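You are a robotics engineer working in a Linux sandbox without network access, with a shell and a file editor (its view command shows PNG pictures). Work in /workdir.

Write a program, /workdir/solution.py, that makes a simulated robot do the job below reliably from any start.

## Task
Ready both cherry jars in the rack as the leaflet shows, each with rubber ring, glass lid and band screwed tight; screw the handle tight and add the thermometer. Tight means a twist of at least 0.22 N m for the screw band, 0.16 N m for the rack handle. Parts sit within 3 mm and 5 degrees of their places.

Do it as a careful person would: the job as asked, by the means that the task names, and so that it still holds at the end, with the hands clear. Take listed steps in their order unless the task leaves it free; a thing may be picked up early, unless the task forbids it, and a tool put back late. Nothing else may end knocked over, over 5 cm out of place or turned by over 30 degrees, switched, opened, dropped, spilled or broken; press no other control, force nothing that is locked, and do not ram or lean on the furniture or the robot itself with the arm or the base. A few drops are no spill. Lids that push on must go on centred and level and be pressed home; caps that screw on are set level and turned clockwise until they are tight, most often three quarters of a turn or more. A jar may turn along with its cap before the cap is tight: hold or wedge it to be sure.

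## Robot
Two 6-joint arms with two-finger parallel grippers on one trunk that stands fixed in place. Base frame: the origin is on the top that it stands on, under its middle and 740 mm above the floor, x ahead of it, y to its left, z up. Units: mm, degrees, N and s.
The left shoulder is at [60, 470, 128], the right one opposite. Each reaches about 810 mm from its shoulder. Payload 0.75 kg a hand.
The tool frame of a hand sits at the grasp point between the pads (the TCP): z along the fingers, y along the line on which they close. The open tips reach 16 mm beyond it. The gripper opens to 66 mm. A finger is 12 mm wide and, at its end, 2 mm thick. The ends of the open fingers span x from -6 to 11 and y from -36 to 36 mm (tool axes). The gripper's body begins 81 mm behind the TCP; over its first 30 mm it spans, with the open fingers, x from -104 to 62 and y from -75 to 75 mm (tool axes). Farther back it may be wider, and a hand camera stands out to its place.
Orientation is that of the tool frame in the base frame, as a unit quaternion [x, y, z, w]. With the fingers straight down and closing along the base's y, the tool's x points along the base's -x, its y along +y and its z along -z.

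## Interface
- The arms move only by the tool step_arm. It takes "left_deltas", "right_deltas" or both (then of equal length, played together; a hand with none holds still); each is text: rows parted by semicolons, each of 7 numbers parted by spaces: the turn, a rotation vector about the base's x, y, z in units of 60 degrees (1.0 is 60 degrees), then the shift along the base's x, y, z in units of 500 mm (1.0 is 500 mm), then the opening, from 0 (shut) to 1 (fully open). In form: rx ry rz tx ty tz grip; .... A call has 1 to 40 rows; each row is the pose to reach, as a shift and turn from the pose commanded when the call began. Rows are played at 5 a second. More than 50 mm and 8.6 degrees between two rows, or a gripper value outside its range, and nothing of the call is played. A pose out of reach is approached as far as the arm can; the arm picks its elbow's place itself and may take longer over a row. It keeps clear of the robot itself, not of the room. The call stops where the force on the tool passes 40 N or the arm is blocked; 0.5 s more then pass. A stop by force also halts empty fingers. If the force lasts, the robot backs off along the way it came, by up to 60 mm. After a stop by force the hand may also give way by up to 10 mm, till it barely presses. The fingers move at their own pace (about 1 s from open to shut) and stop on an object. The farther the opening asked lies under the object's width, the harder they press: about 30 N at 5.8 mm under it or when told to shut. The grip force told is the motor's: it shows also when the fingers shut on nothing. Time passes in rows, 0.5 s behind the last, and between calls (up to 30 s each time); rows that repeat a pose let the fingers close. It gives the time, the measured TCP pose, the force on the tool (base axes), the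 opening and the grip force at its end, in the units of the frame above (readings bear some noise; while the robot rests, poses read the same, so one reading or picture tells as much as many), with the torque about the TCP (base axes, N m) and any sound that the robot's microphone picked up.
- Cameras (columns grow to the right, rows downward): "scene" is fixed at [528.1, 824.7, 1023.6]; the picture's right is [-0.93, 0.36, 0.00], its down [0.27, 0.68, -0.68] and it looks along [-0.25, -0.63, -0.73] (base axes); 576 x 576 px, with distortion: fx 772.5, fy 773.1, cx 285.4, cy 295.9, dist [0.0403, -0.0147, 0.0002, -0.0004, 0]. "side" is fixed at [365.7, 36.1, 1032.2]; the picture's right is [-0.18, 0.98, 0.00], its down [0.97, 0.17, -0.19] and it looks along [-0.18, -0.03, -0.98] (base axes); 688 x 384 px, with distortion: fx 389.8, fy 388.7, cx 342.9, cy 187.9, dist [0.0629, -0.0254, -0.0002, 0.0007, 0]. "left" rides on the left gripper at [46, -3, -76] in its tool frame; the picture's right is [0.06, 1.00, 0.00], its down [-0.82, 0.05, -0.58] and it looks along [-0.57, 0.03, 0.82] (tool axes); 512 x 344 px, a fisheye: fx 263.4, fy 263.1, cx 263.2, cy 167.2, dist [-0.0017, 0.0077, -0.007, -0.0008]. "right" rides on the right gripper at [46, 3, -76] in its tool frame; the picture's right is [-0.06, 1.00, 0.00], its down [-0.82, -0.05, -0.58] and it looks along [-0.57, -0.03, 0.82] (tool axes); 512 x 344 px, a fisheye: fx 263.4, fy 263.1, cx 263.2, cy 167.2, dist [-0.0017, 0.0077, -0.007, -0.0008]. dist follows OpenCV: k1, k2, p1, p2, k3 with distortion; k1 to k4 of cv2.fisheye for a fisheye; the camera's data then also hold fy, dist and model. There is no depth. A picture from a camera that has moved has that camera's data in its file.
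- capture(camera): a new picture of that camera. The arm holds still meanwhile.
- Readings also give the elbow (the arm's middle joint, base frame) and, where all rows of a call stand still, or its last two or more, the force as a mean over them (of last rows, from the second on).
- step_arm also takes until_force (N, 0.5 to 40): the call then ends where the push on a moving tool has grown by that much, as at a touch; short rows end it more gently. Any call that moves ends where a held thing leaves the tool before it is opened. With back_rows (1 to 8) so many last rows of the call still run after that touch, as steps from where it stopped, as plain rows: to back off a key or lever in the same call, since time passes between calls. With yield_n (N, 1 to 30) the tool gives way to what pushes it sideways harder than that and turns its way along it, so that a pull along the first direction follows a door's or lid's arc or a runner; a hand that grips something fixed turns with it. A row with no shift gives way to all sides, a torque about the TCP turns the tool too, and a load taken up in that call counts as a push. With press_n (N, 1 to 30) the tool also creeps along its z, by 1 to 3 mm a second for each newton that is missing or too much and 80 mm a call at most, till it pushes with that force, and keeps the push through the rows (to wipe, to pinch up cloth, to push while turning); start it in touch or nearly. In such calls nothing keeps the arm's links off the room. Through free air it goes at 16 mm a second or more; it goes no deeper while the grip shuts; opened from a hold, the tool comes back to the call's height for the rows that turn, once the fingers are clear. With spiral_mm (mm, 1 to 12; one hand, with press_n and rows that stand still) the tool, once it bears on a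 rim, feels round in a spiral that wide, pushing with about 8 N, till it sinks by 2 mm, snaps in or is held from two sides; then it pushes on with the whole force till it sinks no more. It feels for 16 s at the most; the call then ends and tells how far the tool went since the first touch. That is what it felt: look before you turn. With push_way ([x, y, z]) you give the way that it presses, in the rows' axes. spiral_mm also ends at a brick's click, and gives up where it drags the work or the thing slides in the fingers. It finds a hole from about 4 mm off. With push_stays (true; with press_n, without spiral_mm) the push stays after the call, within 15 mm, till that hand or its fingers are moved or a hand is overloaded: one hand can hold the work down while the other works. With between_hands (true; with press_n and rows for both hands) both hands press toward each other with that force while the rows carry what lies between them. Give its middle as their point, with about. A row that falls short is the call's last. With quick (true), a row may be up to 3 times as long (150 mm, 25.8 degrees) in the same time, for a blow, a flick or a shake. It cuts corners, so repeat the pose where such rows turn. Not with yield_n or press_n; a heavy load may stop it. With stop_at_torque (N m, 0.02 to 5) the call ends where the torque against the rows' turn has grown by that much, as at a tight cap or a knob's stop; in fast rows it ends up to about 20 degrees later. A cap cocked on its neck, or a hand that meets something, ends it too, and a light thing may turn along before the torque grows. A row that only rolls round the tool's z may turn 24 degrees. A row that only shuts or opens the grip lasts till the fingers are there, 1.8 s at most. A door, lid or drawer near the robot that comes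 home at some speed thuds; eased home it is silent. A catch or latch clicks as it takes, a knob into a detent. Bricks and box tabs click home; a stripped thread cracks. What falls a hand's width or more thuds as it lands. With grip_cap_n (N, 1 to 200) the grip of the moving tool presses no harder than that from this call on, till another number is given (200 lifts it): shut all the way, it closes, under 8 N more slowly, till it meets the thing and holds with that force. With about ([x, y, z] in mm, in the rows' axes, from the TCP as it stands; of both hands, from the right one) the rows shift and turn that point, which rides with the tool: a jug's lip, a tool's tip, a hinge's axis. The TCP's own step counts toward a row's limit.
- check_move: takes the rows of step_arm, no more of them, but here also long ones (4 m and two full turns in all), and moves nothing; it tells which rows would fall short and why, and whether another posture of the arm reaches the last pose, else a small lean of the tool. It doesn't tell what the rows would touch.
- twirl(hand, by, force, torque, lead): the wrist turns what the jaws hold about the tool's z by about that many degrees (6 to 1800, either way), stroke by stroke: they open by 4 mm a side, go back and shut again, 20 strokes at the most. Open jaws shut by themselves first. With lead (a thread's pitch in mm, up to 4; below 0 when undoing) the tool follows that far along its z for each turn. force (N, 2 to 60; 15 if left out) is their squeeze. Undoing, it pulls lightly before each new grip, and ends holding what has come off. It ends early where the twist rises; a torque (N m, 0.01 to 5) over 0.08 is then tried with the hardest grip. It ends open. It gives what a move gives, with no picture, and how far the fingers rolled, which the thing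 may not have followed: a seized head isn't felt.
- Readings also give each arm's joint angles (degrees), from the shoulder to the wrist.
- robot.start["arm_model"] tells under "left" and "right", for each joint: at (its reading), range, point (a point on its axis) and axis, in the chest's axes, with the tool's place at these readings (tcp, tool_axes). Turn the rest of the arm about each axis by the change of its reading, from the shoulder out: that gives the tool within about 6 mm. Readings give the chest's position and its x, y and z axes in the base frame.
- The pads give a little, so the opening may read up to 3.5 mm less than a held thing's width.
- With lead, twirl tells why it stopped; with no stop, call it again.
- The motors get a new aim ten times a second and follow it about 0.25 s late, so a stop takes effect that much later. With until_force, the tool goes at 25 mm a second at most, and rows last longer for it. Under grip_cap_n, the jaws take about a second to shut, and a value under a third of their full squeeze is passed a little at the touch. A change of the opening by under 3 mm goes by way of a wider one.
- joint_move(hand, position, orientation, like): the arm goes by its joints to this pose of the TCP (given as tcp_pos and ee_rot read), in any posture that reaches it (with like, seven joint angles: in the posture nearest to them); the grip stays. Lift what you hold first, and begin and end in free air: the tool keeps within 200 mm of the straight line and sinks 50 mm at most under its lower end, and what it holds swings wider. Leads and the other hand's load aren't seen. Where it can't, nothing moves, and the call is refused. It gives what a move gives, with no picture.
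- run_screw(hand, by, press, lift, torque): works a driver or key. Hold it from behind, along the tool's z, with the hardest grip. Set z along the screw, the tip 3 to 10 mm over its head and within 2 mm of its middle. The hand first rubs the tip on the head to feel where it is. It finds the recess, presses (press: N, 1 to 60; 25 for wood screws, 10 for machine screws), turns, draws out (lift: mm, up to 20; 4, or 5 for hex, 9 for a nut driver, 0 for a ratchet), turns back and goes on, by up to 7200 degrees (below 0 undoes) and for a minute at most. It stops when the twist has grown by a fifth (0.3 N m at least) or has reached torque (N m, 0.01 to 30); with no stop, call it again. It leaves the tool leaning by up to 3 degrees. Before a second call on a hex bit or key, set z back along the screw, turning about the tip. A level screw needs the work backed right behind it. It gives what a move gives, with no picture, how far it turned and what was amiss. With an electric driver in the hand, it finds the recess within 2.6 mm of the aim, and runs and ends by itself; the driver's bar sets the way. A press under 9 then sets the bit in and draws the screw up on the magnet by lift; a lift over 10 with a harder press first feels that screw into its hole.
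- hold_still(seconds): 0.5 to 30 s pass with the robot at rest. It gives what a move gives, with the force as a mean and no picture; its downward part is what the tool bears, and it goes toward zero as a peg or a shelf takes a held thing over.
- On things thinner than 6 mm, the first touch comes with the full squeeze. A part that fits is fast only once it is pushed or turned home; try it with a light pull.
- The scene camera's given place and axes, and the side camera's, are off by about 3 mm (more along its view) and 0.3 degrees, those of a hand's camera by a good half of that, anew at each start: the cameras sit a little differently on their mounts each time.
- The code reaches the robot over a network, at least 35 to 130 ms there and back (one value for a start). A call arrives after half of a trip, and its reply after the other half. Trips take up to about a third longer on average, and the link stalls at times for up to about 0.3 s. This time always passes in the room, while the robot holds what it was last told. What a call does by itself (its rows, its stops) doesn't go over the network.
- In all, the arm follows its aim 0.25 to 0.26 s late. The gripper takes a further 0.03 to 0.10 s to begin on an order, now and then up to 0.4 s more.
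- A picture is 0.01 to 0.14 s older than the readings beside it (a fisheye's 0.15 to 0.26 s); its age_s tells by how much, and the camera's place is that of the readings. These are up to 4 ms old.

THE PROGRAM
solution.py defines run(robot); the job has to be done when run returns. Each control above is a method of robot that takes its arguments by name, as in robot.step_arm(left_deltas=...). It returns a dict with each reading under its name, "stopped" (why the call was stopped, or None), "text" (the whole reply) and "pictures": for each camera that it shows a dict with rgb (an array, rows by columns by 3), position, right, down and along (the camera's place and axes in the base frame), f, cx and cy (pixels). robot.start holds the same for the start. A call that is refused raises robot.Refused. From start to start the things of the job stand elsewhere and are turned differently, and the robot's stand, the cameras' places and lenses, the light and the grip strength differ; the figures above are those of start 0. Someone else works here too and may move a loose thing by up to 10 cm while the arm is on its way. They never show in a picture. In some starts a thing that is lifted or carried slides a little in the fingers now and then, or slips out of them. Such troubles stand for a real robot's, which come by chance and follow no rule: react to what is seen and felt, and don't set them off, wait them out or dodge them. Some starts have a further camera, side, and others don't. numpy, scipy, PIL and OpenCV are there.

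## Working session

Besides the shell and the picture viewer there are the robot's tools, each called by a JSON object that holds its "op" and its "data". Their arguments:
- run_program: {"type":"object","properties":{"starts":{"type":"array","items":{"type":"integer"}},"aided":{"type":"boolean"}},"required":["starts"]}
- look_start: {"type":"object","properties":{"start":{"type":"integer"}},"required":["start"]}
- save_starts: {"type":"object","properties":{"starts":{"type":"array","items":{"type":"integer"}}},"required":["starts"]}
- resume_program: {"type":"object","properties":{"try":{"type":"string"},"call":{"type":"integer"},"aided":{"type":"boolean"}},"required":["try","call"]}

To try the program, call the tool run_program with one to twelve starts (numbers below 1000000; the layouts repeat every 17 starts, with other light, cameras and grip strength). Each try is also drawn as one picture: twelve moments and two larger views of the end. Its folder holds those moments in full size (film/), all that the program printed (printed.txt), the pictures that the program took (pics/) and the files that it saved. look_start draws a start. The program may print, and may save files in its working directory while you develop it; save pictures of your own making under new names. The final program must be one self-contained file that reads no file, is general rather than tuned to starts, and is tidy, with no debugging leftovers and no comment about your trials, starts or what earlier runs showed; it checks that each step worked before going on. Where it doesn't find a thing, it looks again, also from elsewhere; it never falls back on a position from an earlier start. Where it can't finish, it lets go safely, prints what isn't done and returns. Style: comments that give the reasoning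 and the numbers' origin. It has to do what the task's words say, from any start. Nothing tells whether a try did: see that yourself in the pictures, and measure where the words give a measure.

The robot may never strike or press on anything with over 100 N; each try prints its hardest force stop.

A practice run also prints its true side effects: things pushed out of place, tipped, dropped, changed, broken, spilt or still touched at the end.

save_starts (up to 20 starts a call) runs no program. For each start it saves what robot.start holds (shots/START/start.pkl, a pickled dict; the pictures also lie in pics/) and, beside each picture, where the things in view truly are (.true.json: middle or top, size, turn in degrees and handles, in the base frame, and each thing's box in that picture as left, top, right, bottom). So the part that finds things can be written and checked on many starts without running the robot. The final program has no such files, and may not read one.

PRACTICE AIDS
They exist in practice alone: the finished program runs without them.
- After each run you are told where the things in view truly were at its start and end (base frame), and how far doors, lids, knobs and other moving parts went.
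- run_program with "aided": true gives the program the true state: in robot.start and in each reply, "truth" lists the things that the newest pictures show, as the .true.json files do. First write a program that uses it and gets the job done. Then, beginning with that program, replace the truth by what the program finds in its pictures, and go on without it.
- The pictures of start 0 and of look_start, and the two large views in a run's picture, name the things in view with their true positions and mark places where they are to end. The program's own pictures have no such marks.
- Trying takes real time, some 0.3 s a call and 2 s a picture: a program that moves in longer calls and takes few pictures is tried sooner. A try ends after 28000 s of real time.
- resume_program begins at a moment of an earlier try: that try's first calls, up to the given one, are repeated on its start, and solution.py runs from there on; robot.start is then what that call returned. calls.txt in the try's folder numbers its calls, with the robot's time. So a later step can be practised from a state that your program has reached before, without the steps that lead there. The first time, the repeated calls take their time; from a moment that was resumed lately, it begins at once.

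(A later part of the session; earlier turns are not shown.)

View /workdir/v/a.png

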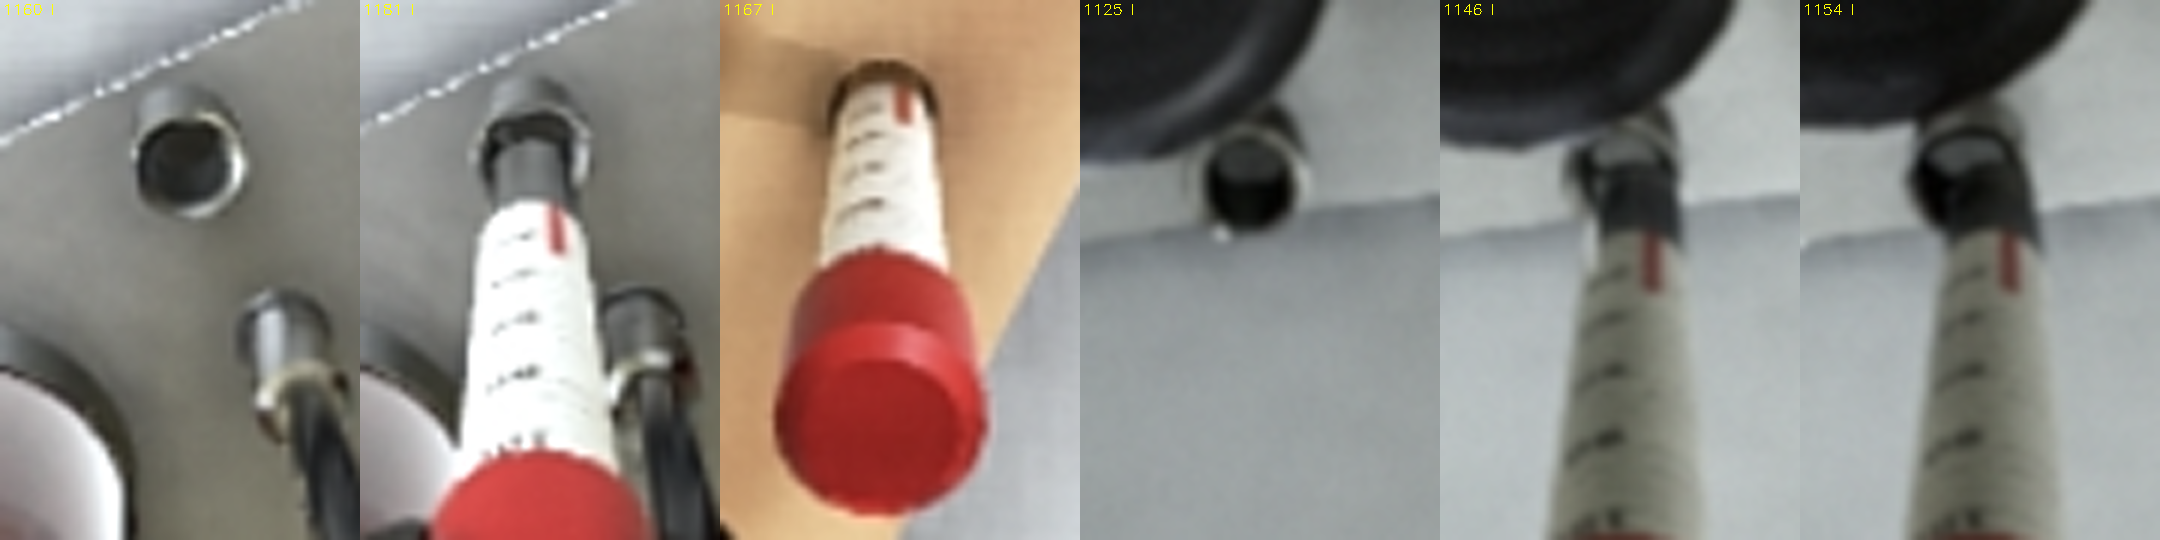

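```bash
cd /workdir && wc -l src/*.py && cat src/a_head.py src/b_arm.py
```

```text
   102 src/a_head.py
   284 src/b_arm.py
   124 src/c_view.py
   107 src/d_calib.py
    44 src/dev_log.py
   169 src/e_parts.py
   145 src/f_plan.py
   222 src/g_place.py
   328 src/h_job.py
    69 src/x1.py
    29 src/x2.py
    24 src/x2b.py
    50 src/x3.py
    50 src/x4.py
    58 src/x5.py
    30 src/x6.py
    27 src/x7.py
    39 src/x8.py
    25 src/x9.py
    19 src/z_devrun.py
  1945 total
"""Load the boiler rack as its leaflet shows.

Leaflet order: both jars into the cups, a rubber ring on each, a glass lid on each, a band
screwed onto each, the handle screwed onto the stud, the thermometer into its tube.

The parts fit with about 1 mm of play while the arms' readings are several degrees off. So
each arm first calibrates itself on the drain holes of the empty rack. After that, every part
and its place are measured in the picture of the hand that joins them, where the remaining
errors of the arm cancel.

Units: mm, radians, N and s; base frame unless a comment says otherwise. Sizes of parts and
fingers were measured in hand camera pictures.
"""
from collections import namedtuple

import cv2
import numpy as np
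from scipy.ndimage import map_coordinates
from scipy.spatial.transform import Rotation

DEG = np.pi / 180
UP = np.array([0.0, 0.0, 1.0])


class Trouble(Exception):
    """A step did not work out."""


# ---------------------------------------------------------------- geometry

def spin(vector):
    """Rotation matrix of a rotation vector."""
    return cv2.Rodrigues(np.asarray(vector, float))[0]


def turn_of(matrix):
    """Rotation vector of a rotation matrix."""
    return Rotation.from_matrix(matrix).as_rotvec()


def nearest_rotation(matrix):
    u, _, vt = np.linalg.svd(matrix)
    return u @ vt


def unit(v):
    return v / np.linalg.norm(v, axis=-1, keepdims=True)


def wrap(angle):
    return (angle + np.pi) % (2 * np.pi) - np.pi


def bearing(v):
    return np.arctan2(v[1], v[0])


def flat(angle):
    """Level unit vector with this bearing."""
    return np.array([np.cos(angle), np.sin(angle), 0.0])


def at_height(p, z):
    return np.array([p[0], p[1], z], float)


def apart(a, b):
    """Distance in plan."""
    return float(np.hypot(a[0] - b[0], a[1] - b[1]))


def angle_between(a, b):
    return float(np.arctan2(np.linalg.norm(np.cross(a, b)), np.dot(a, b)))


def swing(a, b):
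    """Smallest rotation that takes the unit vector a to b."""
    normal = np.cross(a, b)
    return spin(normal / max(np.linalg.norm(normal), 1e-9) * angle_between(a, b))


def pointing(heading, lean=0.0):
    """Tool axes with the fingers down, the camera looking toward `heading` and the
    fingertips tipped that way by `lean`."""
    c, s = np.cos(lean), np.sin(lean)
    return spin(UP * heading) @ np.array([[-c, 0, s], [0, 1, 0], [-s, 0, -c]])


def heading_of(axes):
    return bearing(axes[:, 1]) - np.pi / 2


def lean_of(axes):
    return np.arcsin(axes[:, 2] @ flat(heading_of(axes)))


def eased(rows):
    """Shares of the way done after each row, setting off and ending gently."""
    count = int(1.4 * rows) + 1
    t = np.arange(1, count + 1) / count
    return t - 0.4 * np.sin(2 * np.pi * t) / (2 * np.pi)


# ---------------------------------------------------------------- arms

JOINTS = [0, 1, 3, 4, 5, 6]   # of the seven readings, the third is no joint
LOADED = [1, 2, 4]            # shoulder, elbow and wrist bear the arm's weight
FULL_OPEN = 66.0
TIP = 16.0                    # the fingertips reach this far beyond the TCP
STRETCHED = 606.0             # shoulder to wrist, two links of equal length
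REACH = 590.0                 # the arm gets unruly beyond this
ROLL_LIMIT = 158 * DEG        # forearm and wrist roll 175 degrees; keep some for corrections
# From commands against readings in free air: a joint starts to move only once its command
# leads it by its play, which grows with its load, and its load drags it off the command.
PLAY = np.array([0.16, 0.5, 0.48, 0.14, 0.2, 0.18]) * DEG
PLAY_PER_NM = np.array([0, 0.1, 0, 0, 0, 0]) * DEG
DRAG_PER_NM = np.array([0, 0.22, 0.1, 0, 0.5, 0]) * DEG
# Joint errors that are not worth a move: each is about 0.3 mm at the fingertips.
NEGLIGIBLE = np.array([0.03, 0.05, 0.04, 0.08, 0.07, 0.3]) * DEG
# Spread of an arm's 15 unknown errors: the zeros of six joints, the sag of shoulder, elbow
# and wrist per N m, the shift (mm) and turn of the camera on its mount.
ERROR_SPREAD = np.r_[np.array([2, 2, 2, 5, 3, 3, 0.1, 0.15, 0.4]) * DEG, [2.5] * 3, [0.2 * DEG] * 3]


class Arm:
    """One arm: where it truly is, and how to get it to a pose in spite of friction."""

    def __init__(self, robot, side):
        self.robot, self.side = robot, side
        start = robot.start
        model = start["arm_model"][side]
        chest = np.array(start["chest position"])
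        self.zero = np.array(model["at"])[JOINTS] * DEG
        self.axes0 = unit(np.array(model["axis"], float)[JOINTS])
        self.points0 = np.array(model["point"])[JOINTS] + chest
        self.tcp0 = np.array(model["tcp"]) + chest
        self.tool0 = nearest_rotation(np.array(model["tool_axes"]).T)
        self.shoulder = self.points0[1]
        self.hand_length = np.linalg.norm(self.tcp0 - self.points0[4])
        self.sign = 1 if self.shoulder[1] > 0 else -1
        # The camera's mount as the task gives it; calibration finds how it sits today.
        picture = start["pictures"][side]
        given = np.array([picture["right"], picture["down"], picture["along"]]).T
        self.mount = np.array([46.5, -2.8 * self.sign, -76.2])
        self.mount_axes = nearest_rotation(self.tool0.T @ given)
        self.errors = np.zeros(15)
        self.lead = np.zeros(6)     # where each command stands in its joint's play, -1 to 1
        self.asked_opening = FULL_OPEN
        self.load = None            # the part in the fingers, in the tool frame
        self.origin = None          # the pose in which that part was taken
        self.holding = False        # whether the fingers are round a jar's body
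        self.read(start)

    def chain(self, q):
        """TCP, tool axes, joint axes and points on them, at these joint angles."""
        turn, shift, axes, points = np.eye(3), np.zeros(3), [], []
        for axis, point, angle in zip(self.axes0, self.points0, q - self.zero):
            axes.append(turn @ axis)
            points.append(turn @ point + shift)
            step = spin(axis * angle)
            shift = shift + turn @ (point - step @ point)
            turn = turn @ step
        return turn @ self.tcp0 + shift, turn @ self.tool0, np.array(axes), np.array(points)

    def miss(self, q, p, axes):
        """How far the pose (p, axes) lies from the one at q, and the Jacobian there."""
        p0, axes0, joint_axes, points = self.chain(q)
        jacobian = np.vstack([np.cross(joint_axes, p0 - points).T, joint_axes.T])
        return np.r_[p - p0, turn_of(axes @ axes0.T)], jacobian

    def read(self, reply):
        """Take over a reply. Joint angles and TCP pose are both rounded, so merge them."""
        side = self.side
        q = np.array(reply[side + "_joint angles"])[JOINTS] * DEG
        error, jacobian = self.miss(q, np.array(reply[side + "_tcp_pos"]),
                                    Rotation.from_quat(reply[side + "_ee_rot"]).as_matrix())
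        weight = 1 / np.array([0.1] * 3 + [0.06 * DEG] * 3)
        self.q = q + np.linalg.lstsq(np.vstack([jacobian * weight[:, None], np.eye(6) / (0.04 * DEG)]),
                                     np.r_[error * weight, np.zeros(6)], rcond=None)[0]
        self.opening = reply[side + "_opening"]
        self.force = np.array(reply[side + "_contact_force"])
        self.torque = np.array(reply[side + "_wrist_torque"])

    def weights(self, q):
        """The arm's weight on shoulder, elbow and wrist (N m), from rough masses (kg) at
        elbow, wrist and hand. The fitted factors that go with it make up for their errors."""
        _, _, axes, points = self.chain(q)
        places, masses = points[[2, 4, 5]], np.array([0.7, 0.5, 0.65])
        result = np.zeros(6)
        for k, joint in enumerate(LOADED):
            result[joint] = axes[joint] @ np.cross(masses[k:] @ (places[k:] - points[joint]), -0.00981 * UP)
        return result

    def bend(self, q, errors):
        """True joint angles less the read ones: wrong zeros, and sag under the arm's weight."""
        result = errors[:6].copy()
        result[LOADED] += errors[6:9] * self.weights(q)[LOADED]
        return result

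    def play_at(self, q):
        return PLAY + PLAY_PER_NM * abs(self.weights(q))

    def command(self, q, lead):
        """The joint angles to ask for, so that the arm stands at q with this lead."""
        return q + lead * self.play_at(q) - DRAG_PER_NM * self.weights(q)

    def pose(self, q=None, errors=None):
        """True TCP and tool axes."""
        q = self.q if q is None else q
        return self.chain(q + self.bend(q, self.errors if errors is None else errors))[:2]

    def camera(self, q=None, errors=None):
        """True place and axes of the hand camera."""
        errors = self.errors if errors is None else errors
        p, axes = self.pose(q, errors)
        return p + axes @ (self.mount + errors[9:12]), axes @ self.mount_axes @ spin(errors[12:])

    def roll_for(self, p, axes):
        """Wrist roll that this pose needs; none when the camera looks away from the shoulder."""
        return wrap(heading_of(axes) - bearing(p - self.shoulder))

    def ceiling(self, p, axes):
        """Greatest height that the TCP reaches over p with these axes."""
        wrist = p - self.hand_length * axes[:, 2]
        rise = np.sqrt(max(REACH ** 2 - apart(wrist, self.shoulder) ** 2, 0))
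        return self.shoulder[2] + rise + self.hand_length * axes[2, 2]

    def forearm(self, p, axes):
        """The wrist's place and the forearm's direction (elbow up) for this pose."""
        to_wrist = p - self.hand_length * axes[:, 2] - self.shoulder
        slope = np.arcsin(unit(to_wrist)[2]) - np.arccos(min(np.linalg.norm(to_wrist) / STRETCHED, 1))
        return self.shoulder + to_wrist, np.cos(slope) * flat(bearing(to_wrist)) + np.sin(slope) * UP

    def reaches(self, p, axes):
        wrist, forearm = self.forearm(p, axes)
        # Nearer than 135 mm, the hand would stand on the arm's own foot.
        if np.linalg.norm(wrist - self.shoulder) > REACH + 0.5 or apart(wrist, self.shoulder) < 135:
            return False
        hinge = np.cross(forearm, axes[:, 2])
        rolls = angle_between(hinge, flat(bearing(wrist - self.shoulder) + np.pi / 2)), angle_between(hinge, axes[:, 1])
        # The wrist bends 126 degrees at most, and must not come straight.
        return max(rolls) < ROLL_LIMIT and 18 * DEG < angle_between(forearm, axes[:, 2]) < 120 * DEG

    def joints_for(self, p, axes, near):
        """Joint readings, next to those `near`, at which the tool truly has this pose."""
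        q = near.copy()
        for _ in range(40):
            error, jacobian = self.miss(q + self.bend(q, self.errors), p, axes)
            step = np.linalg.solve(jacobian, error)
            q += step * min(1, 0.4 / max(abs(step).max(), 1e-9))
            if abs(step).max() < 1e-4:
                return q
        raise Trouble("a pose is out of the %s arm's reach" % self.side)

    def call(self, rows, **options):
        """One step_arm call; rows are (rotation vector, shift) from the commanded pose."""
        grip = self.asked_opening / FULL_OPEN
        text = ";".join(" ".join("%.6f" % v for v in (*(turn / (60 * DEG)), *(shift / 500), grip))
                        for turn, shift in rows)
        reply = self.robot.step_arm(**{self.side + "_deltas": text}, **options)
        self.read(reply)
        if reply["stopped"]:
            self.lead = np.zeros(6)
            raise Trouble("the %s arm was stopped: %s" % (self.side, reply["stopped"]))

    def send(self, commands):
        """Go through these joint commands, one a row; the first is the one that stands now."""
        poses = [self.chain(commands[0])[:2]]
        for a, b in zip(commands, commands[1:]):
            p, axes = self.chain(b)[:2]
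            # A row may be 50 mm and 8.6 degrees long.
            size = max(np.linalg.norm(p - poses[-1][0]) / 46, np.linalg.norm(turn_of(axes @ poses[-1][1].T)) / (8 * DEG))
            poses += [self.chain(q)[:2] for q in np.linspace(a, b, int(size) + 2)[1:]]
        # Short calls keep each one's turn under half a circle, where it is unambiguous.
        for k in range(0, len(poses) - 1, 21):
            p0, axes0 = poses[k]
            self.call([(turn_of(axes @ axes0.T), p - p0) for p, axes in poses[k + 1:k + 22]])

    def play(self, path):
        """Run through these joint readings, one a row. Where a joint turns round, its
        command first jumps across the play, so that the tool keeps to the path."""
        begin, lead, expected, way = self.q, self.lead, self.q, np.zeros(6)
        commands = [self.command(begin, lead)]
        for q in path:
            moves = abs(q - expected) > NEGLIGIBLE
            way = np.where(moves, np.sign(q - expected), way)
            lead = np.where(moves, way * np.maximum(1, way * lead), lead)
            expected = np.where(moves, q, expected)
            commands.append(self.command(expected, lead))
        self.send(commands)
        # A joint that has moved stands at the edge of its play; one that stuck needs more lead.
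        moved = (way != 0) & (abs(self.q - begin) > 1.5 * NEGLIGIBLE)
        self.lead = np.where(moved, way, np.clip(lead + (expected - self.q) / self.play_at(self.q), -2.5, 2.5))

    def nudge(self, step, lead=None):
        """Add a small step to the joints' commands, and set their lead if one is given. The
        step is spread over rows, since a joint that breaks loose under a jolt overshoots."""
        begin, lead = self.q, self.lead if lead is None else lead
        self.send(np.linspace(self.command(begin, self.lead), self.command(begin + step, lead), 4))
        self.lead = np.clip(lead + (begin + step - self.q) / self.play_at(self.q), -2, 2)

    def follow(self, poses):
        """Run through these true poses, one a row."""
        path = [self.q]
        for p, axes in poses:
            path.append(self.joints_for(p, axes, path[-1]))
        self.play(path[1:])

    def go(self, p, axes, pace=25.0):
        """Straight to a pose, about `pace` mm a row. It ends within some 2 mm."""
        p0, axes0 = self.pose()
        turn = turn_of(axes @ axes0.T)
        rows = max(np.linalg.norm(p - p0) / pace, np.linalg.norm(turn) / (6 * DEG))
        self.follow([(p0 + t * (p - p0), spin(t * turn) @ axes0) for t in eased(rows)])

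    def rise(self, by, pace=12.0):
        p, axes = self.pose()
        self.go(at_height(p, max(p[2], min(p[2] + by, self.ceiling(p, axes)))), axes, pace)

    def where(self, point):
        """A point of the tool frame in the base frame."""
        p, axes = self.pose()
        return p + axes @ point

    def descent(self, point):
        """Joint steps that let a point of the tool down by 1 mm, and the wrist's steps that
        shift it by 1 mm along x and y."""
        _, _, axes, points = self.chain(self.q)
        jacobian = np.vstack([np.cross(axes, self.where(point) - points).T, axes.T])
        fall = np.linalg.solve(jacobian, np.r_[-UP, 0, 0, 0])
        # The shoulder moves in jerks. Under a forearm that is about level, it can stay at rest.
        if unit(points[4] - points[2])[2] > -np.sin(8 * DEG):
            fall = np.zeros(6)
            fall[2:5] = np.linalg.solve(jacobian[:3, 2:5], -UP)
        steer = np.zeros((6, 2))
        steer[3:5] = np.linalg.pinv(jacobian[:2, 3:5])
        return fall, steer

    def lower(self, point, goal, slack=0.0, step=3.0):
        """Let a point of the tool down onto `goal` in short steps. The wrist, which has the
        least play, steers it to within `slack` mm of the plumb line. False if something stops it."""
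        owed = 0.0      # descent that was asked for and has not come
        for count in range(40):
            now = self.where(point)
            left, off = now[2] - goal[2], apart(now, goal)
            if left < 0.7:
                return True
            down = min(step, 0.75 * left + 0.4)
            fall, steer = self.descent(point)
            lead = self.lead.copy()
            if count == 0:
                lead[1:3] = np.sign(fall[1:3]) * [0.9, 0.4]
            self.nudge(down * fall + steer @ (goal - now)[:2] * 0.8 * max(1 - slack / max(off, 1e-6), 0), lead)
            # In free air a joint may stick for two steps, but then it catches up.
            owed = max(owed + down - 1.5 * (now[2] - self.where(point)[2]), -2)
            dbg('   lower', self.where(point) - goal, 'owed %.1f' % owed, self.force)
            if owed > 6.5:
                self.nudge(-0.6 * owed * fall)
                return False
        return False

    def grip(self, opening, **options):
        self.asked_opening = float(np.clip(opening, 0, FULL_OPEN))
        self.call([(np.zeros(3), np.zeros(3))] * 2, **options)

    def rest(self, rows=1):
        self.call([(np.zeros(3), np.zeros(3))] * rows)

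    def twist(self, readings=1):
        """Clockwise torque that the fingers put on what they hold. One reading is 0.03 N m off."""
        torques = [self.torque]
        for _ in range(readings - 1):
            self.rest()
            torques.append(self.torque)
        return -np.mean(torques, axis=0) @ self.chain(self.q)[1][:, 2]

    def wind(self, point, angle):
        """Turn the hand clockwise about the plumb line through a point of the tool. The step
        counts from where the hand is, so that no push builds up against what it holds."""
        (p, axes), centre, turn = self.pose(), self.where(point), spin(-angle * UP)
        self.nudge(self.joints_for(centre + turn @ (p - centre), turn @ axes, self.q) - self.q)

    def look(self):
        # The picture is up to 0.26 s older than the readings, so come to rest first.
        self.rest(3)
        return View(self.robot.capture(camera=self.side)["pictures"][self.side], self)
```

```bash
cd /workdir && cat src/c_view.py src/e_parts.py
```

```text
# ---------------------------------------------------------------- pictures

# Colour mixes (R, G, B) in which a part stands out from the grey table and the wood.
CHANNELS = {"green": (-1, 1, 0), "orange": (1, -1.3, 0), "yellow": (0.5, 0.5, -1),
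            "red": (1, -0.6, -0.4), "bright": (0.33, 0.34, 0.33)}


class View:
    """A picture of a hand camera, with the arm's state when it was taken."""

    def __init__(self, picture, arm):
        self.arm, self.q = arm, arm.q.copy()
        self.opening = arm.opening
        self.focal = np.array([picture["f"], picture["fy"]])
        self.centre = np.array([picture["cx"], picture["cy"]])
        self.dist = np.array(picture["dist"])[:4]
        self.shape = picture["rgb"].shape[:2]
        self.channels = {}
        self.place()
        # The table is grey: scaling by it takes out the light's colour and strength.
        rgb = picture["rgb"].astype(np.float32)
        top = rgb.max(2)
        grey = self.clear & (top > 60) & (top - rgb.min(2) < 0.2 * top)
        self.rgb = rgb * (150 / np.median(rgb[grey], axis=0) if grey.sum() > 500 else 1)

    def place(self):
        """Set the camera's pose from the arm's calibration, and mask the fingers."""
        self.p, self.axes = self.arm.camera(self.q)
        self.tcp, self.tool = self.arm.pose(self.q)
        hidden = np.zeros(self.shape, np.uint8)
        # A finger's outline (tool frame; y from its pad outward), back to the picture's edge.
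        outline = np.array([[19, 90, -24], [18, 20, -24], [9, 2, 15], [9, 0, 15], [-1, 0, 15],
                            [-14, 0, -60], [-14, 0, -110], [-14, 90, -110]], float)
        outline = np.vstack([np.linspace(a, b, 6) for a, b in zip(outline, outline[1:])])
        for side in (-1, 1):
            points = (outline + [0, self.opening / 2, 0]) * [1, side, 1]
            cv2.fillPoly(hidden, [np.int32(np.round(self.project(self.tcp + points @ self.tool.T)))], 1)
        self.clear = cv2.dilate(hidden, np.ones((7, 7), np.uint8)) == 0

    def stretch(self, angle):
        """The fisheye's image radius per unit of angle from its axis."""
        k, square = self.dist, angle * angle
        return 1 + square * (k[0] + square * (k[1] + square * (k[2] + square * k[3])))

    def project(self, points, pose=None):
        p, axes = pose or (self.p, self.axes)
        v = (points - p) @ axes
        radius = np.hypot(v[..., 0], v[..., 1]) + 1e-9
        angle = np.minimum(np.arctan2(radius, v[..., 2]), 1.5)
        return v[..., :2] * (angle * self.stretch(angle) / radius)[..., None] * self.focal + self.centre

    def on_plane(self, pixels, z):
        """Where the rays of these pixels meet the level plane at height z."""
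        xy = (pixels - self.centre) / self.focal
        radius = np.linalg.norm(xy, axis=-1) + 1e-9
        angle = radius
        for _ in range(5):
            angle = radius / self.stretch(angle)
        rays = np.concatenate([xy * (np.sin(angle) / radius)[..., None], np.cos(angle)[..., None]], -1) @ self.axes.T
        return self.p + rays * ((z - self.p[2]) / np.minimum(rays[..., 2], -1e-3))[..., None]

    def channel(self, name):
        if name not in self.channels:
            self.channels[name] = cv2.GaussianBlur(np.float32(self.rgb @ CHANNELS[name]), (0, 0), 0.8)
        return self.channels[name]

    def sample(self, name, pixels):
        return map_coordinates(self.channel(name), [pixels[..., 1], pixels[..., 0]], order=1, mode="nearest")

    def shows(self, pixels, fingers=False):
        """Which of these pixels lie in the picture, and beside the fingers unless those are meant."""
        height, width = self.shape
        u, v = np.round(pixels[..., 0]).astype(int), np.round(pixels[..., 1]).astype(int)
        inside = (u > 2) & (u < width - 3) & (v > 2) & (v < height - 3)
        return inside if fingers else inside & self.clear[np.clip(v, 0, height - 1), np.clip(u, 0, width - 1)]

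    def edges(self, name, pixels, normals, window, sign):
        """Steepest fall (sign 1), rise (-1) or either (0) of a channel within `window` pixels
        along each normal: its offset, and its slope per pixel (0 where there is none)."""
        steps = np.arange(-window - 0.5, window + 0.75, 0.5)
        profile = self.sample(name, pixels[:, None] + steps[:, None] * normals[:, None])
        slope = profile[:, :-2] - profile[:, 2:]
        slope = slope * sign if sign else abs(slope)
        k = np.clip(slope.argmax(1), 1, slope.shape[1] - 2)
        before, peak, after = (slope[np.arange(len(k)), k + i] for i in (-1, 0, 1))
        offset = steps[k + 1] + 0.25 * (before - after) / np.minimum(before - 2 * peak + after, -1e-6)
        real = (peak >= before) & (peak >= after)
        return np.where(real, offset, 0), np.where(real, peak, 0)

    def across(self, points, tangents):
        """Pixels of points on a line, and the line's normals in the picture."""
        pixels = self.project(points)
        along = unit(self.project(points + 0.1 * tangents) - pixels)
        return pixels, np.stack([along[:, 1], -along[:, 0]], 1)

    def dark_spots(self):
        """Middles of the small, round, dark spots."""
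        grey = self.channel("bright")
        around = cv2.morphologyEx(grey, cv2.MORPH_CLOSE, cv2.getStructuringElement(cv2.MORPH_ELLIPSE, (19, 19)))
        darkness = 1 - (grey + 4) / (around + 4)
        _, labels, stats, middles = cv2.connectedComponentsWithStats(np.uint8(darkness > 0.33))
        spots = []
        for label, (x, y, w, h, area) in enumerate(stats):
            corners = np.array([[x, y], [x + w, y + h], [x + w, y], [x, y + h]])
            if 4 <= area <= 260 and area > 0.58 * w * h and max(w, h) <= 2.3 * min(w, h) and self.shows(corners).all():
                box = np.s_[y - 2:y + h + 2, x - 2:x + w + 2]
                weight = np.clip(darkness[box] - 0.15, 0, None) * cv2.dilate(np.uint8(labels[box] == label), None)
                weight = np.minimum(weight, 0.8 * weight.max())
                spots.append([(weight * grid).sum() / weight.sum() for grid in np.mgrid[box][::-1]])
        return np.array(spots).reshape(-1, 2)


def solve_robustly(residuals, x, prior, spread, rounds=3):
    """Gauss-Newton with a Gaussian prior. Residuals come in standard deviations; large ones
    count little (Cauchy weights). Gives the solution and its covariance."""
    for _ in range(rounds):
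        r = residuals(x)
        jacobian = np.stack([(residuals(x + step) - r) / 1e-4 for step in np.diag(spread * 1e-4)], 1)
        weight = 1 / (1 + (r / 2) ** 2)
        normal = jacobian.T @ (jacobian * weight[:, None]) + np.eye(len(x))
        x = x - spread * np.linalg.solve(normal, jacobian.T @ (weight * r) + (x - prior) / spread)
    return x, np.linalg.inv(normal) * np.outer(spread, spread)



# ---------------------------------------------------------------- parts

# A cylindrical wall of a part, between two heights over its foot. Going outward across its
# outline, the colour channel falls (sign 1) or rises (-1) by at least `step` a pixel.
Wall = namedtuple("Wall", "radius low high bore channel sign step")
# face, tint: on this circle (radius, height) the colour's (R, G, B, 1) times tint is positive.
# rest: height of the foot where the part waits. pinch: the point of the pads (tool frame) that
# takes the part at the height `waist`, where it is `width` wide; squeeze: with so many newtons.
# seat: height of the foot in the rack. entry: how far over that it first meets what it goes
# onto or into. stem: further walls that show how a long part hangs in the fingers.
Kind = namedtuple("Kind", "name count radius height walls face tint rest pinch waist width squeeze seat entry stem",
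                  defaults=[0] * 7 + [[]])

REDDISH = (1, -1.7, 0, 0)
ANY_COLOUR = (0, 0, 0, 1)
# The glass is too faint to measure, but the juice shows sharply through the neck's bore.
JAR = Kind("jar", 2, 29, 106, [Wall(14.9, 91.5, 106, True, "bright", -1, 12)],
           (4, 98), REDDISH, 0, (3.5, 0, 8), 91, 46.6, 200, 8, 20)
RING = Kind("rubber ring", 2, 23.8, 3, [Wall(23.85, 0, 3, False, "orange", 1, 6), Wall(19.05, 0, 3, True, "orange", -1, 6)],
            (21, 2), REDDISH, 16.5, (4, 0, 12.5), 1.5, 47, 12, 104.5, 10)
LID = Kind("glass lid", 2, 23.5, 12.5, [Wall(23.5, 11, 11, False, "green", 1, 1.5)],
           (15, 12), (-1.05, 1, 0, 0), 0, (4, 0, 12), 7, 46.8, 20, 108, 7)
# The band's sides mirror the table, so only its flat top is used.
BAND = Kind("screw band", 2, 26.7, 28.3, [Wall(26.5, 27.2, 27.2, False, "yellow", 1, 6), Wall(17.7, 28.3, 28.3, True, "yellow", -1, 6)],
            (21.5, 28), (0, 0.8, -1, 0), 0, (1.5, 0, 7), 22, 53.4, 200, 100.5, 20)
HANDLE = Kind("rack handle", 1, 15.5, 163, [Wall(15.45, 141, 161, False, "bright", -1, 8)],
              (8, 160), (-1, -1, -1, 270), 6, (1.5, 0, 4), 151, 31, 200, 17, 8,
              [Wall(7.7, 0, 36, False, "bright", 0, 4)])
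THERMOMETER = Kind("thermometer", 1, 7.7, 152, [Wall(7.7, 132, 151, False, "red", 1, 8)],
                   (3, 150), REDDISH, 6, (3.5, 0, 10), 145, 15.4, 20, 8, 36,
                   [Wall(6, 0, 47, False, "bright", 0, 4), Wall(6, 47, 120, False, "yellow", 1, 2)])
KINDS = JAR, RING, LID, BAND, HANDLE, THERMOMETER

# Marks on the rack: the dark mouth of the tube, the shaded side of the washer under the stud,
# and a jar with its ring on. Both of that jar's walls show through the lid as well.
TUBE = Kind("tube", 1, 9, 43.5, [Wall(6.75, 43.5, 43.5, True, "bright", -1, 10)], (3, 43.5), (-1, -1, -1, 200))
STUD = Kind("stud", 1, 9.2, 24, [Wall(9.2, 8, 11, False, "bright", -1, 4)], (3, 24), ANY_COLOUR)
RINGED_JAR = JAR._replace(walls=[JAR.walls[0]._replace(step=6), Wall(23.7, 96.5, 99, False, "orange", 1, 2)], tint=ANY_COLOUR)

ROUND = np.array([flat(angle) for angle in np.arange(48) * 7.5 * DEG])


class Part:
    """A part's place: its foot and axis, and how much of its outline the pictures bore out."""

    def __init__(self, kind, foot, axis=UP, support=0.0):
        self.kind, self.foot, self.axis, self.support = kind, np.array(foot, float), axis, support

    def at(self, height):
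        return self.foot + height * self.axis

    @property
    def top(self):
        return self.at(self.kind.height)

    @property
    def tilt(self):
        return angle_between(self.axis, UP)

    def into(self, p, axes):
        """The same part in the frame of a tool with this pose."""
        return Part(self.kind, (self.foot - p) @ axes, self.axis @ axes, self.support)

    def out_of(self, p, axes):
        return Part(self.kind, p + axes @ self.foot, axes @ self.axis, self.support)


def outline(part, view, walls):
    """For each wall, the points (part's frame) on the two rims that bound it in this view."""
    eye = (view.p - part.foot) @ swing(UP, part.axis)
    for wall in walls:
        points = []
        for height, other in {(wall.high, wall.low), (wall.low, wall.high)}:
            rim = ROUND * wall.radius + height * UP
            if height == other:
                points.append(rim)
            elif wall.bore:   # the line of sight has to pass through the other rim as well
                beyond = eye + (rim - eye) * (other - eye[2]) / (height - eye[2])
                points.append(rim[np.hypot(beyond[:, 0], beyond[:, 1]) < wall.radius - 0.07 * abs(other - height)])
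            else:             # the upper rim where the wall faces away, else the lower one
                points.append(rim[(((eye - rim) * ROUND).sum(1) > 0) == (height < other)])
        yield wall, np.vstack(points)


def measure(guess, views, shift=(4, 4, 1.5), tilt=0.01 * DEG, walls=None, windows=(9, 4, 2, 2)):
    """Fit a part's outline to the edges in these views. `shift` (mm, at its top) and `tilt`
    tell how far the guess may be off; `windows` how many pixels to search, round by round."""
    kind = guess.kind
    spread = np.r_[shift, tilt, tilt]

    def moved(x):
        axis = spin(np.r_[x[3:], 0]) @ guess.axis
        return Part(kind, guess.top + x[:3] - kind.height * axis, axis)

    def placed(part, points):
        return part.foot + points @ swing(UP, part.axis).T

    x = np.zeros(5)
    for window in windows:
        part, seen, expected = moved(x), [], 0
        for view in views:
            found = []
            for wall, points in outline(part, view, walls or kind.walls):
                world = placed(part, points)
                pixels, normals = view.across(world, np.cross(world - part.foot, part.axis) / wall.radius)
                keep = view.shows(pixels)
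                offset, slope = view.edges(wall.channel, pixels, normals, window, wall.sign)
                expected += keep.sum()
                keep &= slope > wall.step
                found.append((points[keep], (pixels + offset[:, None] * normals)[keep], normals[keep]))
            seen.append((view, *(np.vstack(column) for column in zip(*found))))

        def misses(y):
            there = moved(y)
            return np.hstack([((view.project(placed(there, points)) - pixels) * normals).sum(1)
                              for view, points, pixels, normals in seen])

        # Neighbouring edge points share their errors, hence the generous half pixel.
        x = solve_robustly(lambda y: misses(y) / (0.25 * window), x, np.zeros(5), spread, 2)[0]
    part = moved(x)
    # An outline that is mostly hidden proves little: ask for a third of a full circle.
    part.support = (abs(misses(x)) < 1).sum() / max(expected, 16 * len(views))
    return part


def has_colour(part, view):
    pixels = view.project(part.at(part.kind.face[1]) + part.kind.face[0] * ROUND @ swing(UP, part.axis).T)
    u, v = np.round(pixels[view.shows(pixels)]).astype(int).T
    return len(u) > 8 and np.median(view.rgb[v, u] @ part.kind.tint[:3]) + part.kind.tint[3] > 0


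def spot(view, kind, area, rest=None):
    """The parts of this kind that the view shows in `area`, the clearest first."""
    found = [measure(guess, [view], windows=(4, 2, 2))
             for guess in scan(view, kind, kind.rest if rest is None else rest, area) if has_colour(guess, view)]
    return sorted((part for part in found if part.support > 0.6), key=lambda part: -part.support)


def across_ribs(view, ring):
    """Bearing at right angles to the two ribs that show through a waiting ring."""
    x, y = np.meshgrid(*[np.arange(-15.0, 15.5, 0.5)] * 2)
    gy, gx = np.gradient(view.sample("bright", view.project(ring.foot + np.dstack([x, y, np.full(x.shape, -1.0)]))))
    return np.angle((((gx + 1j * gy) ** 2)[np.hypot(x, y) < 14]).sum()) / 2


def scan(view, kind, rest, area):
    """Places in `area` (x0, y0, x1, y1) where the view shows something like the outline of a
    part whose foot is at height `rest`: a Hough transform on the planes of its rims."""
    pitch = 1.5
    grid = np.stack(np.meshgrid(np.arange(area[0], area[2], pitch), np.arange(area[1], area[3], pitch)), -1)
    score = np.zeros(grid.shape[:2], np.float32)
    for wall in kind.walls:
        reach = int(wall.radius / pitch) + 4
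        dx, dy = np.meshgrid(*[np.arange(-reach, reach + 1) * pitch] * 2)
        distance = np.hypot(dx, dy) + 1e-6
        circle = np.exp(-((distance - wall.radius) / 2) ** 2)
        for height in {wall.low, wall.high}:
            pixels = view.project(np.dstack([grid, np.full(grid.shape[:2], rest + height)]))
            plan = cv2.remap(view.channel(wall.channel), np.float32(pixels), None, cv2.INTER_LINEAR)
            gy, gx = np.gradient(plan)
            weight = -wall.sign * view.shows(pixels) / (np.hypot(gx, gy) + wall.step)
            for gradient, way in ((gx, dx), (gy, dy)):
                score += cv2.filter2D(np.float32(gradient * weight), -1, np.float32(circle * way / distance / circle.sum()),
                                      borderType=cv2.BORDER_CONSTANT) / len(kind.walls)
    peaks = np.argwhere((score > 0.2) & (score == cv2.dilate(score, np.ones((15, 15), np.uint8))))
    peaks = sorted(peaks, key=lambda peak: -score[tuple(peak)])[:12]
    return [Part(kind, at_height(grid[tuple(peak)], rest)) for peak in peaks]
```

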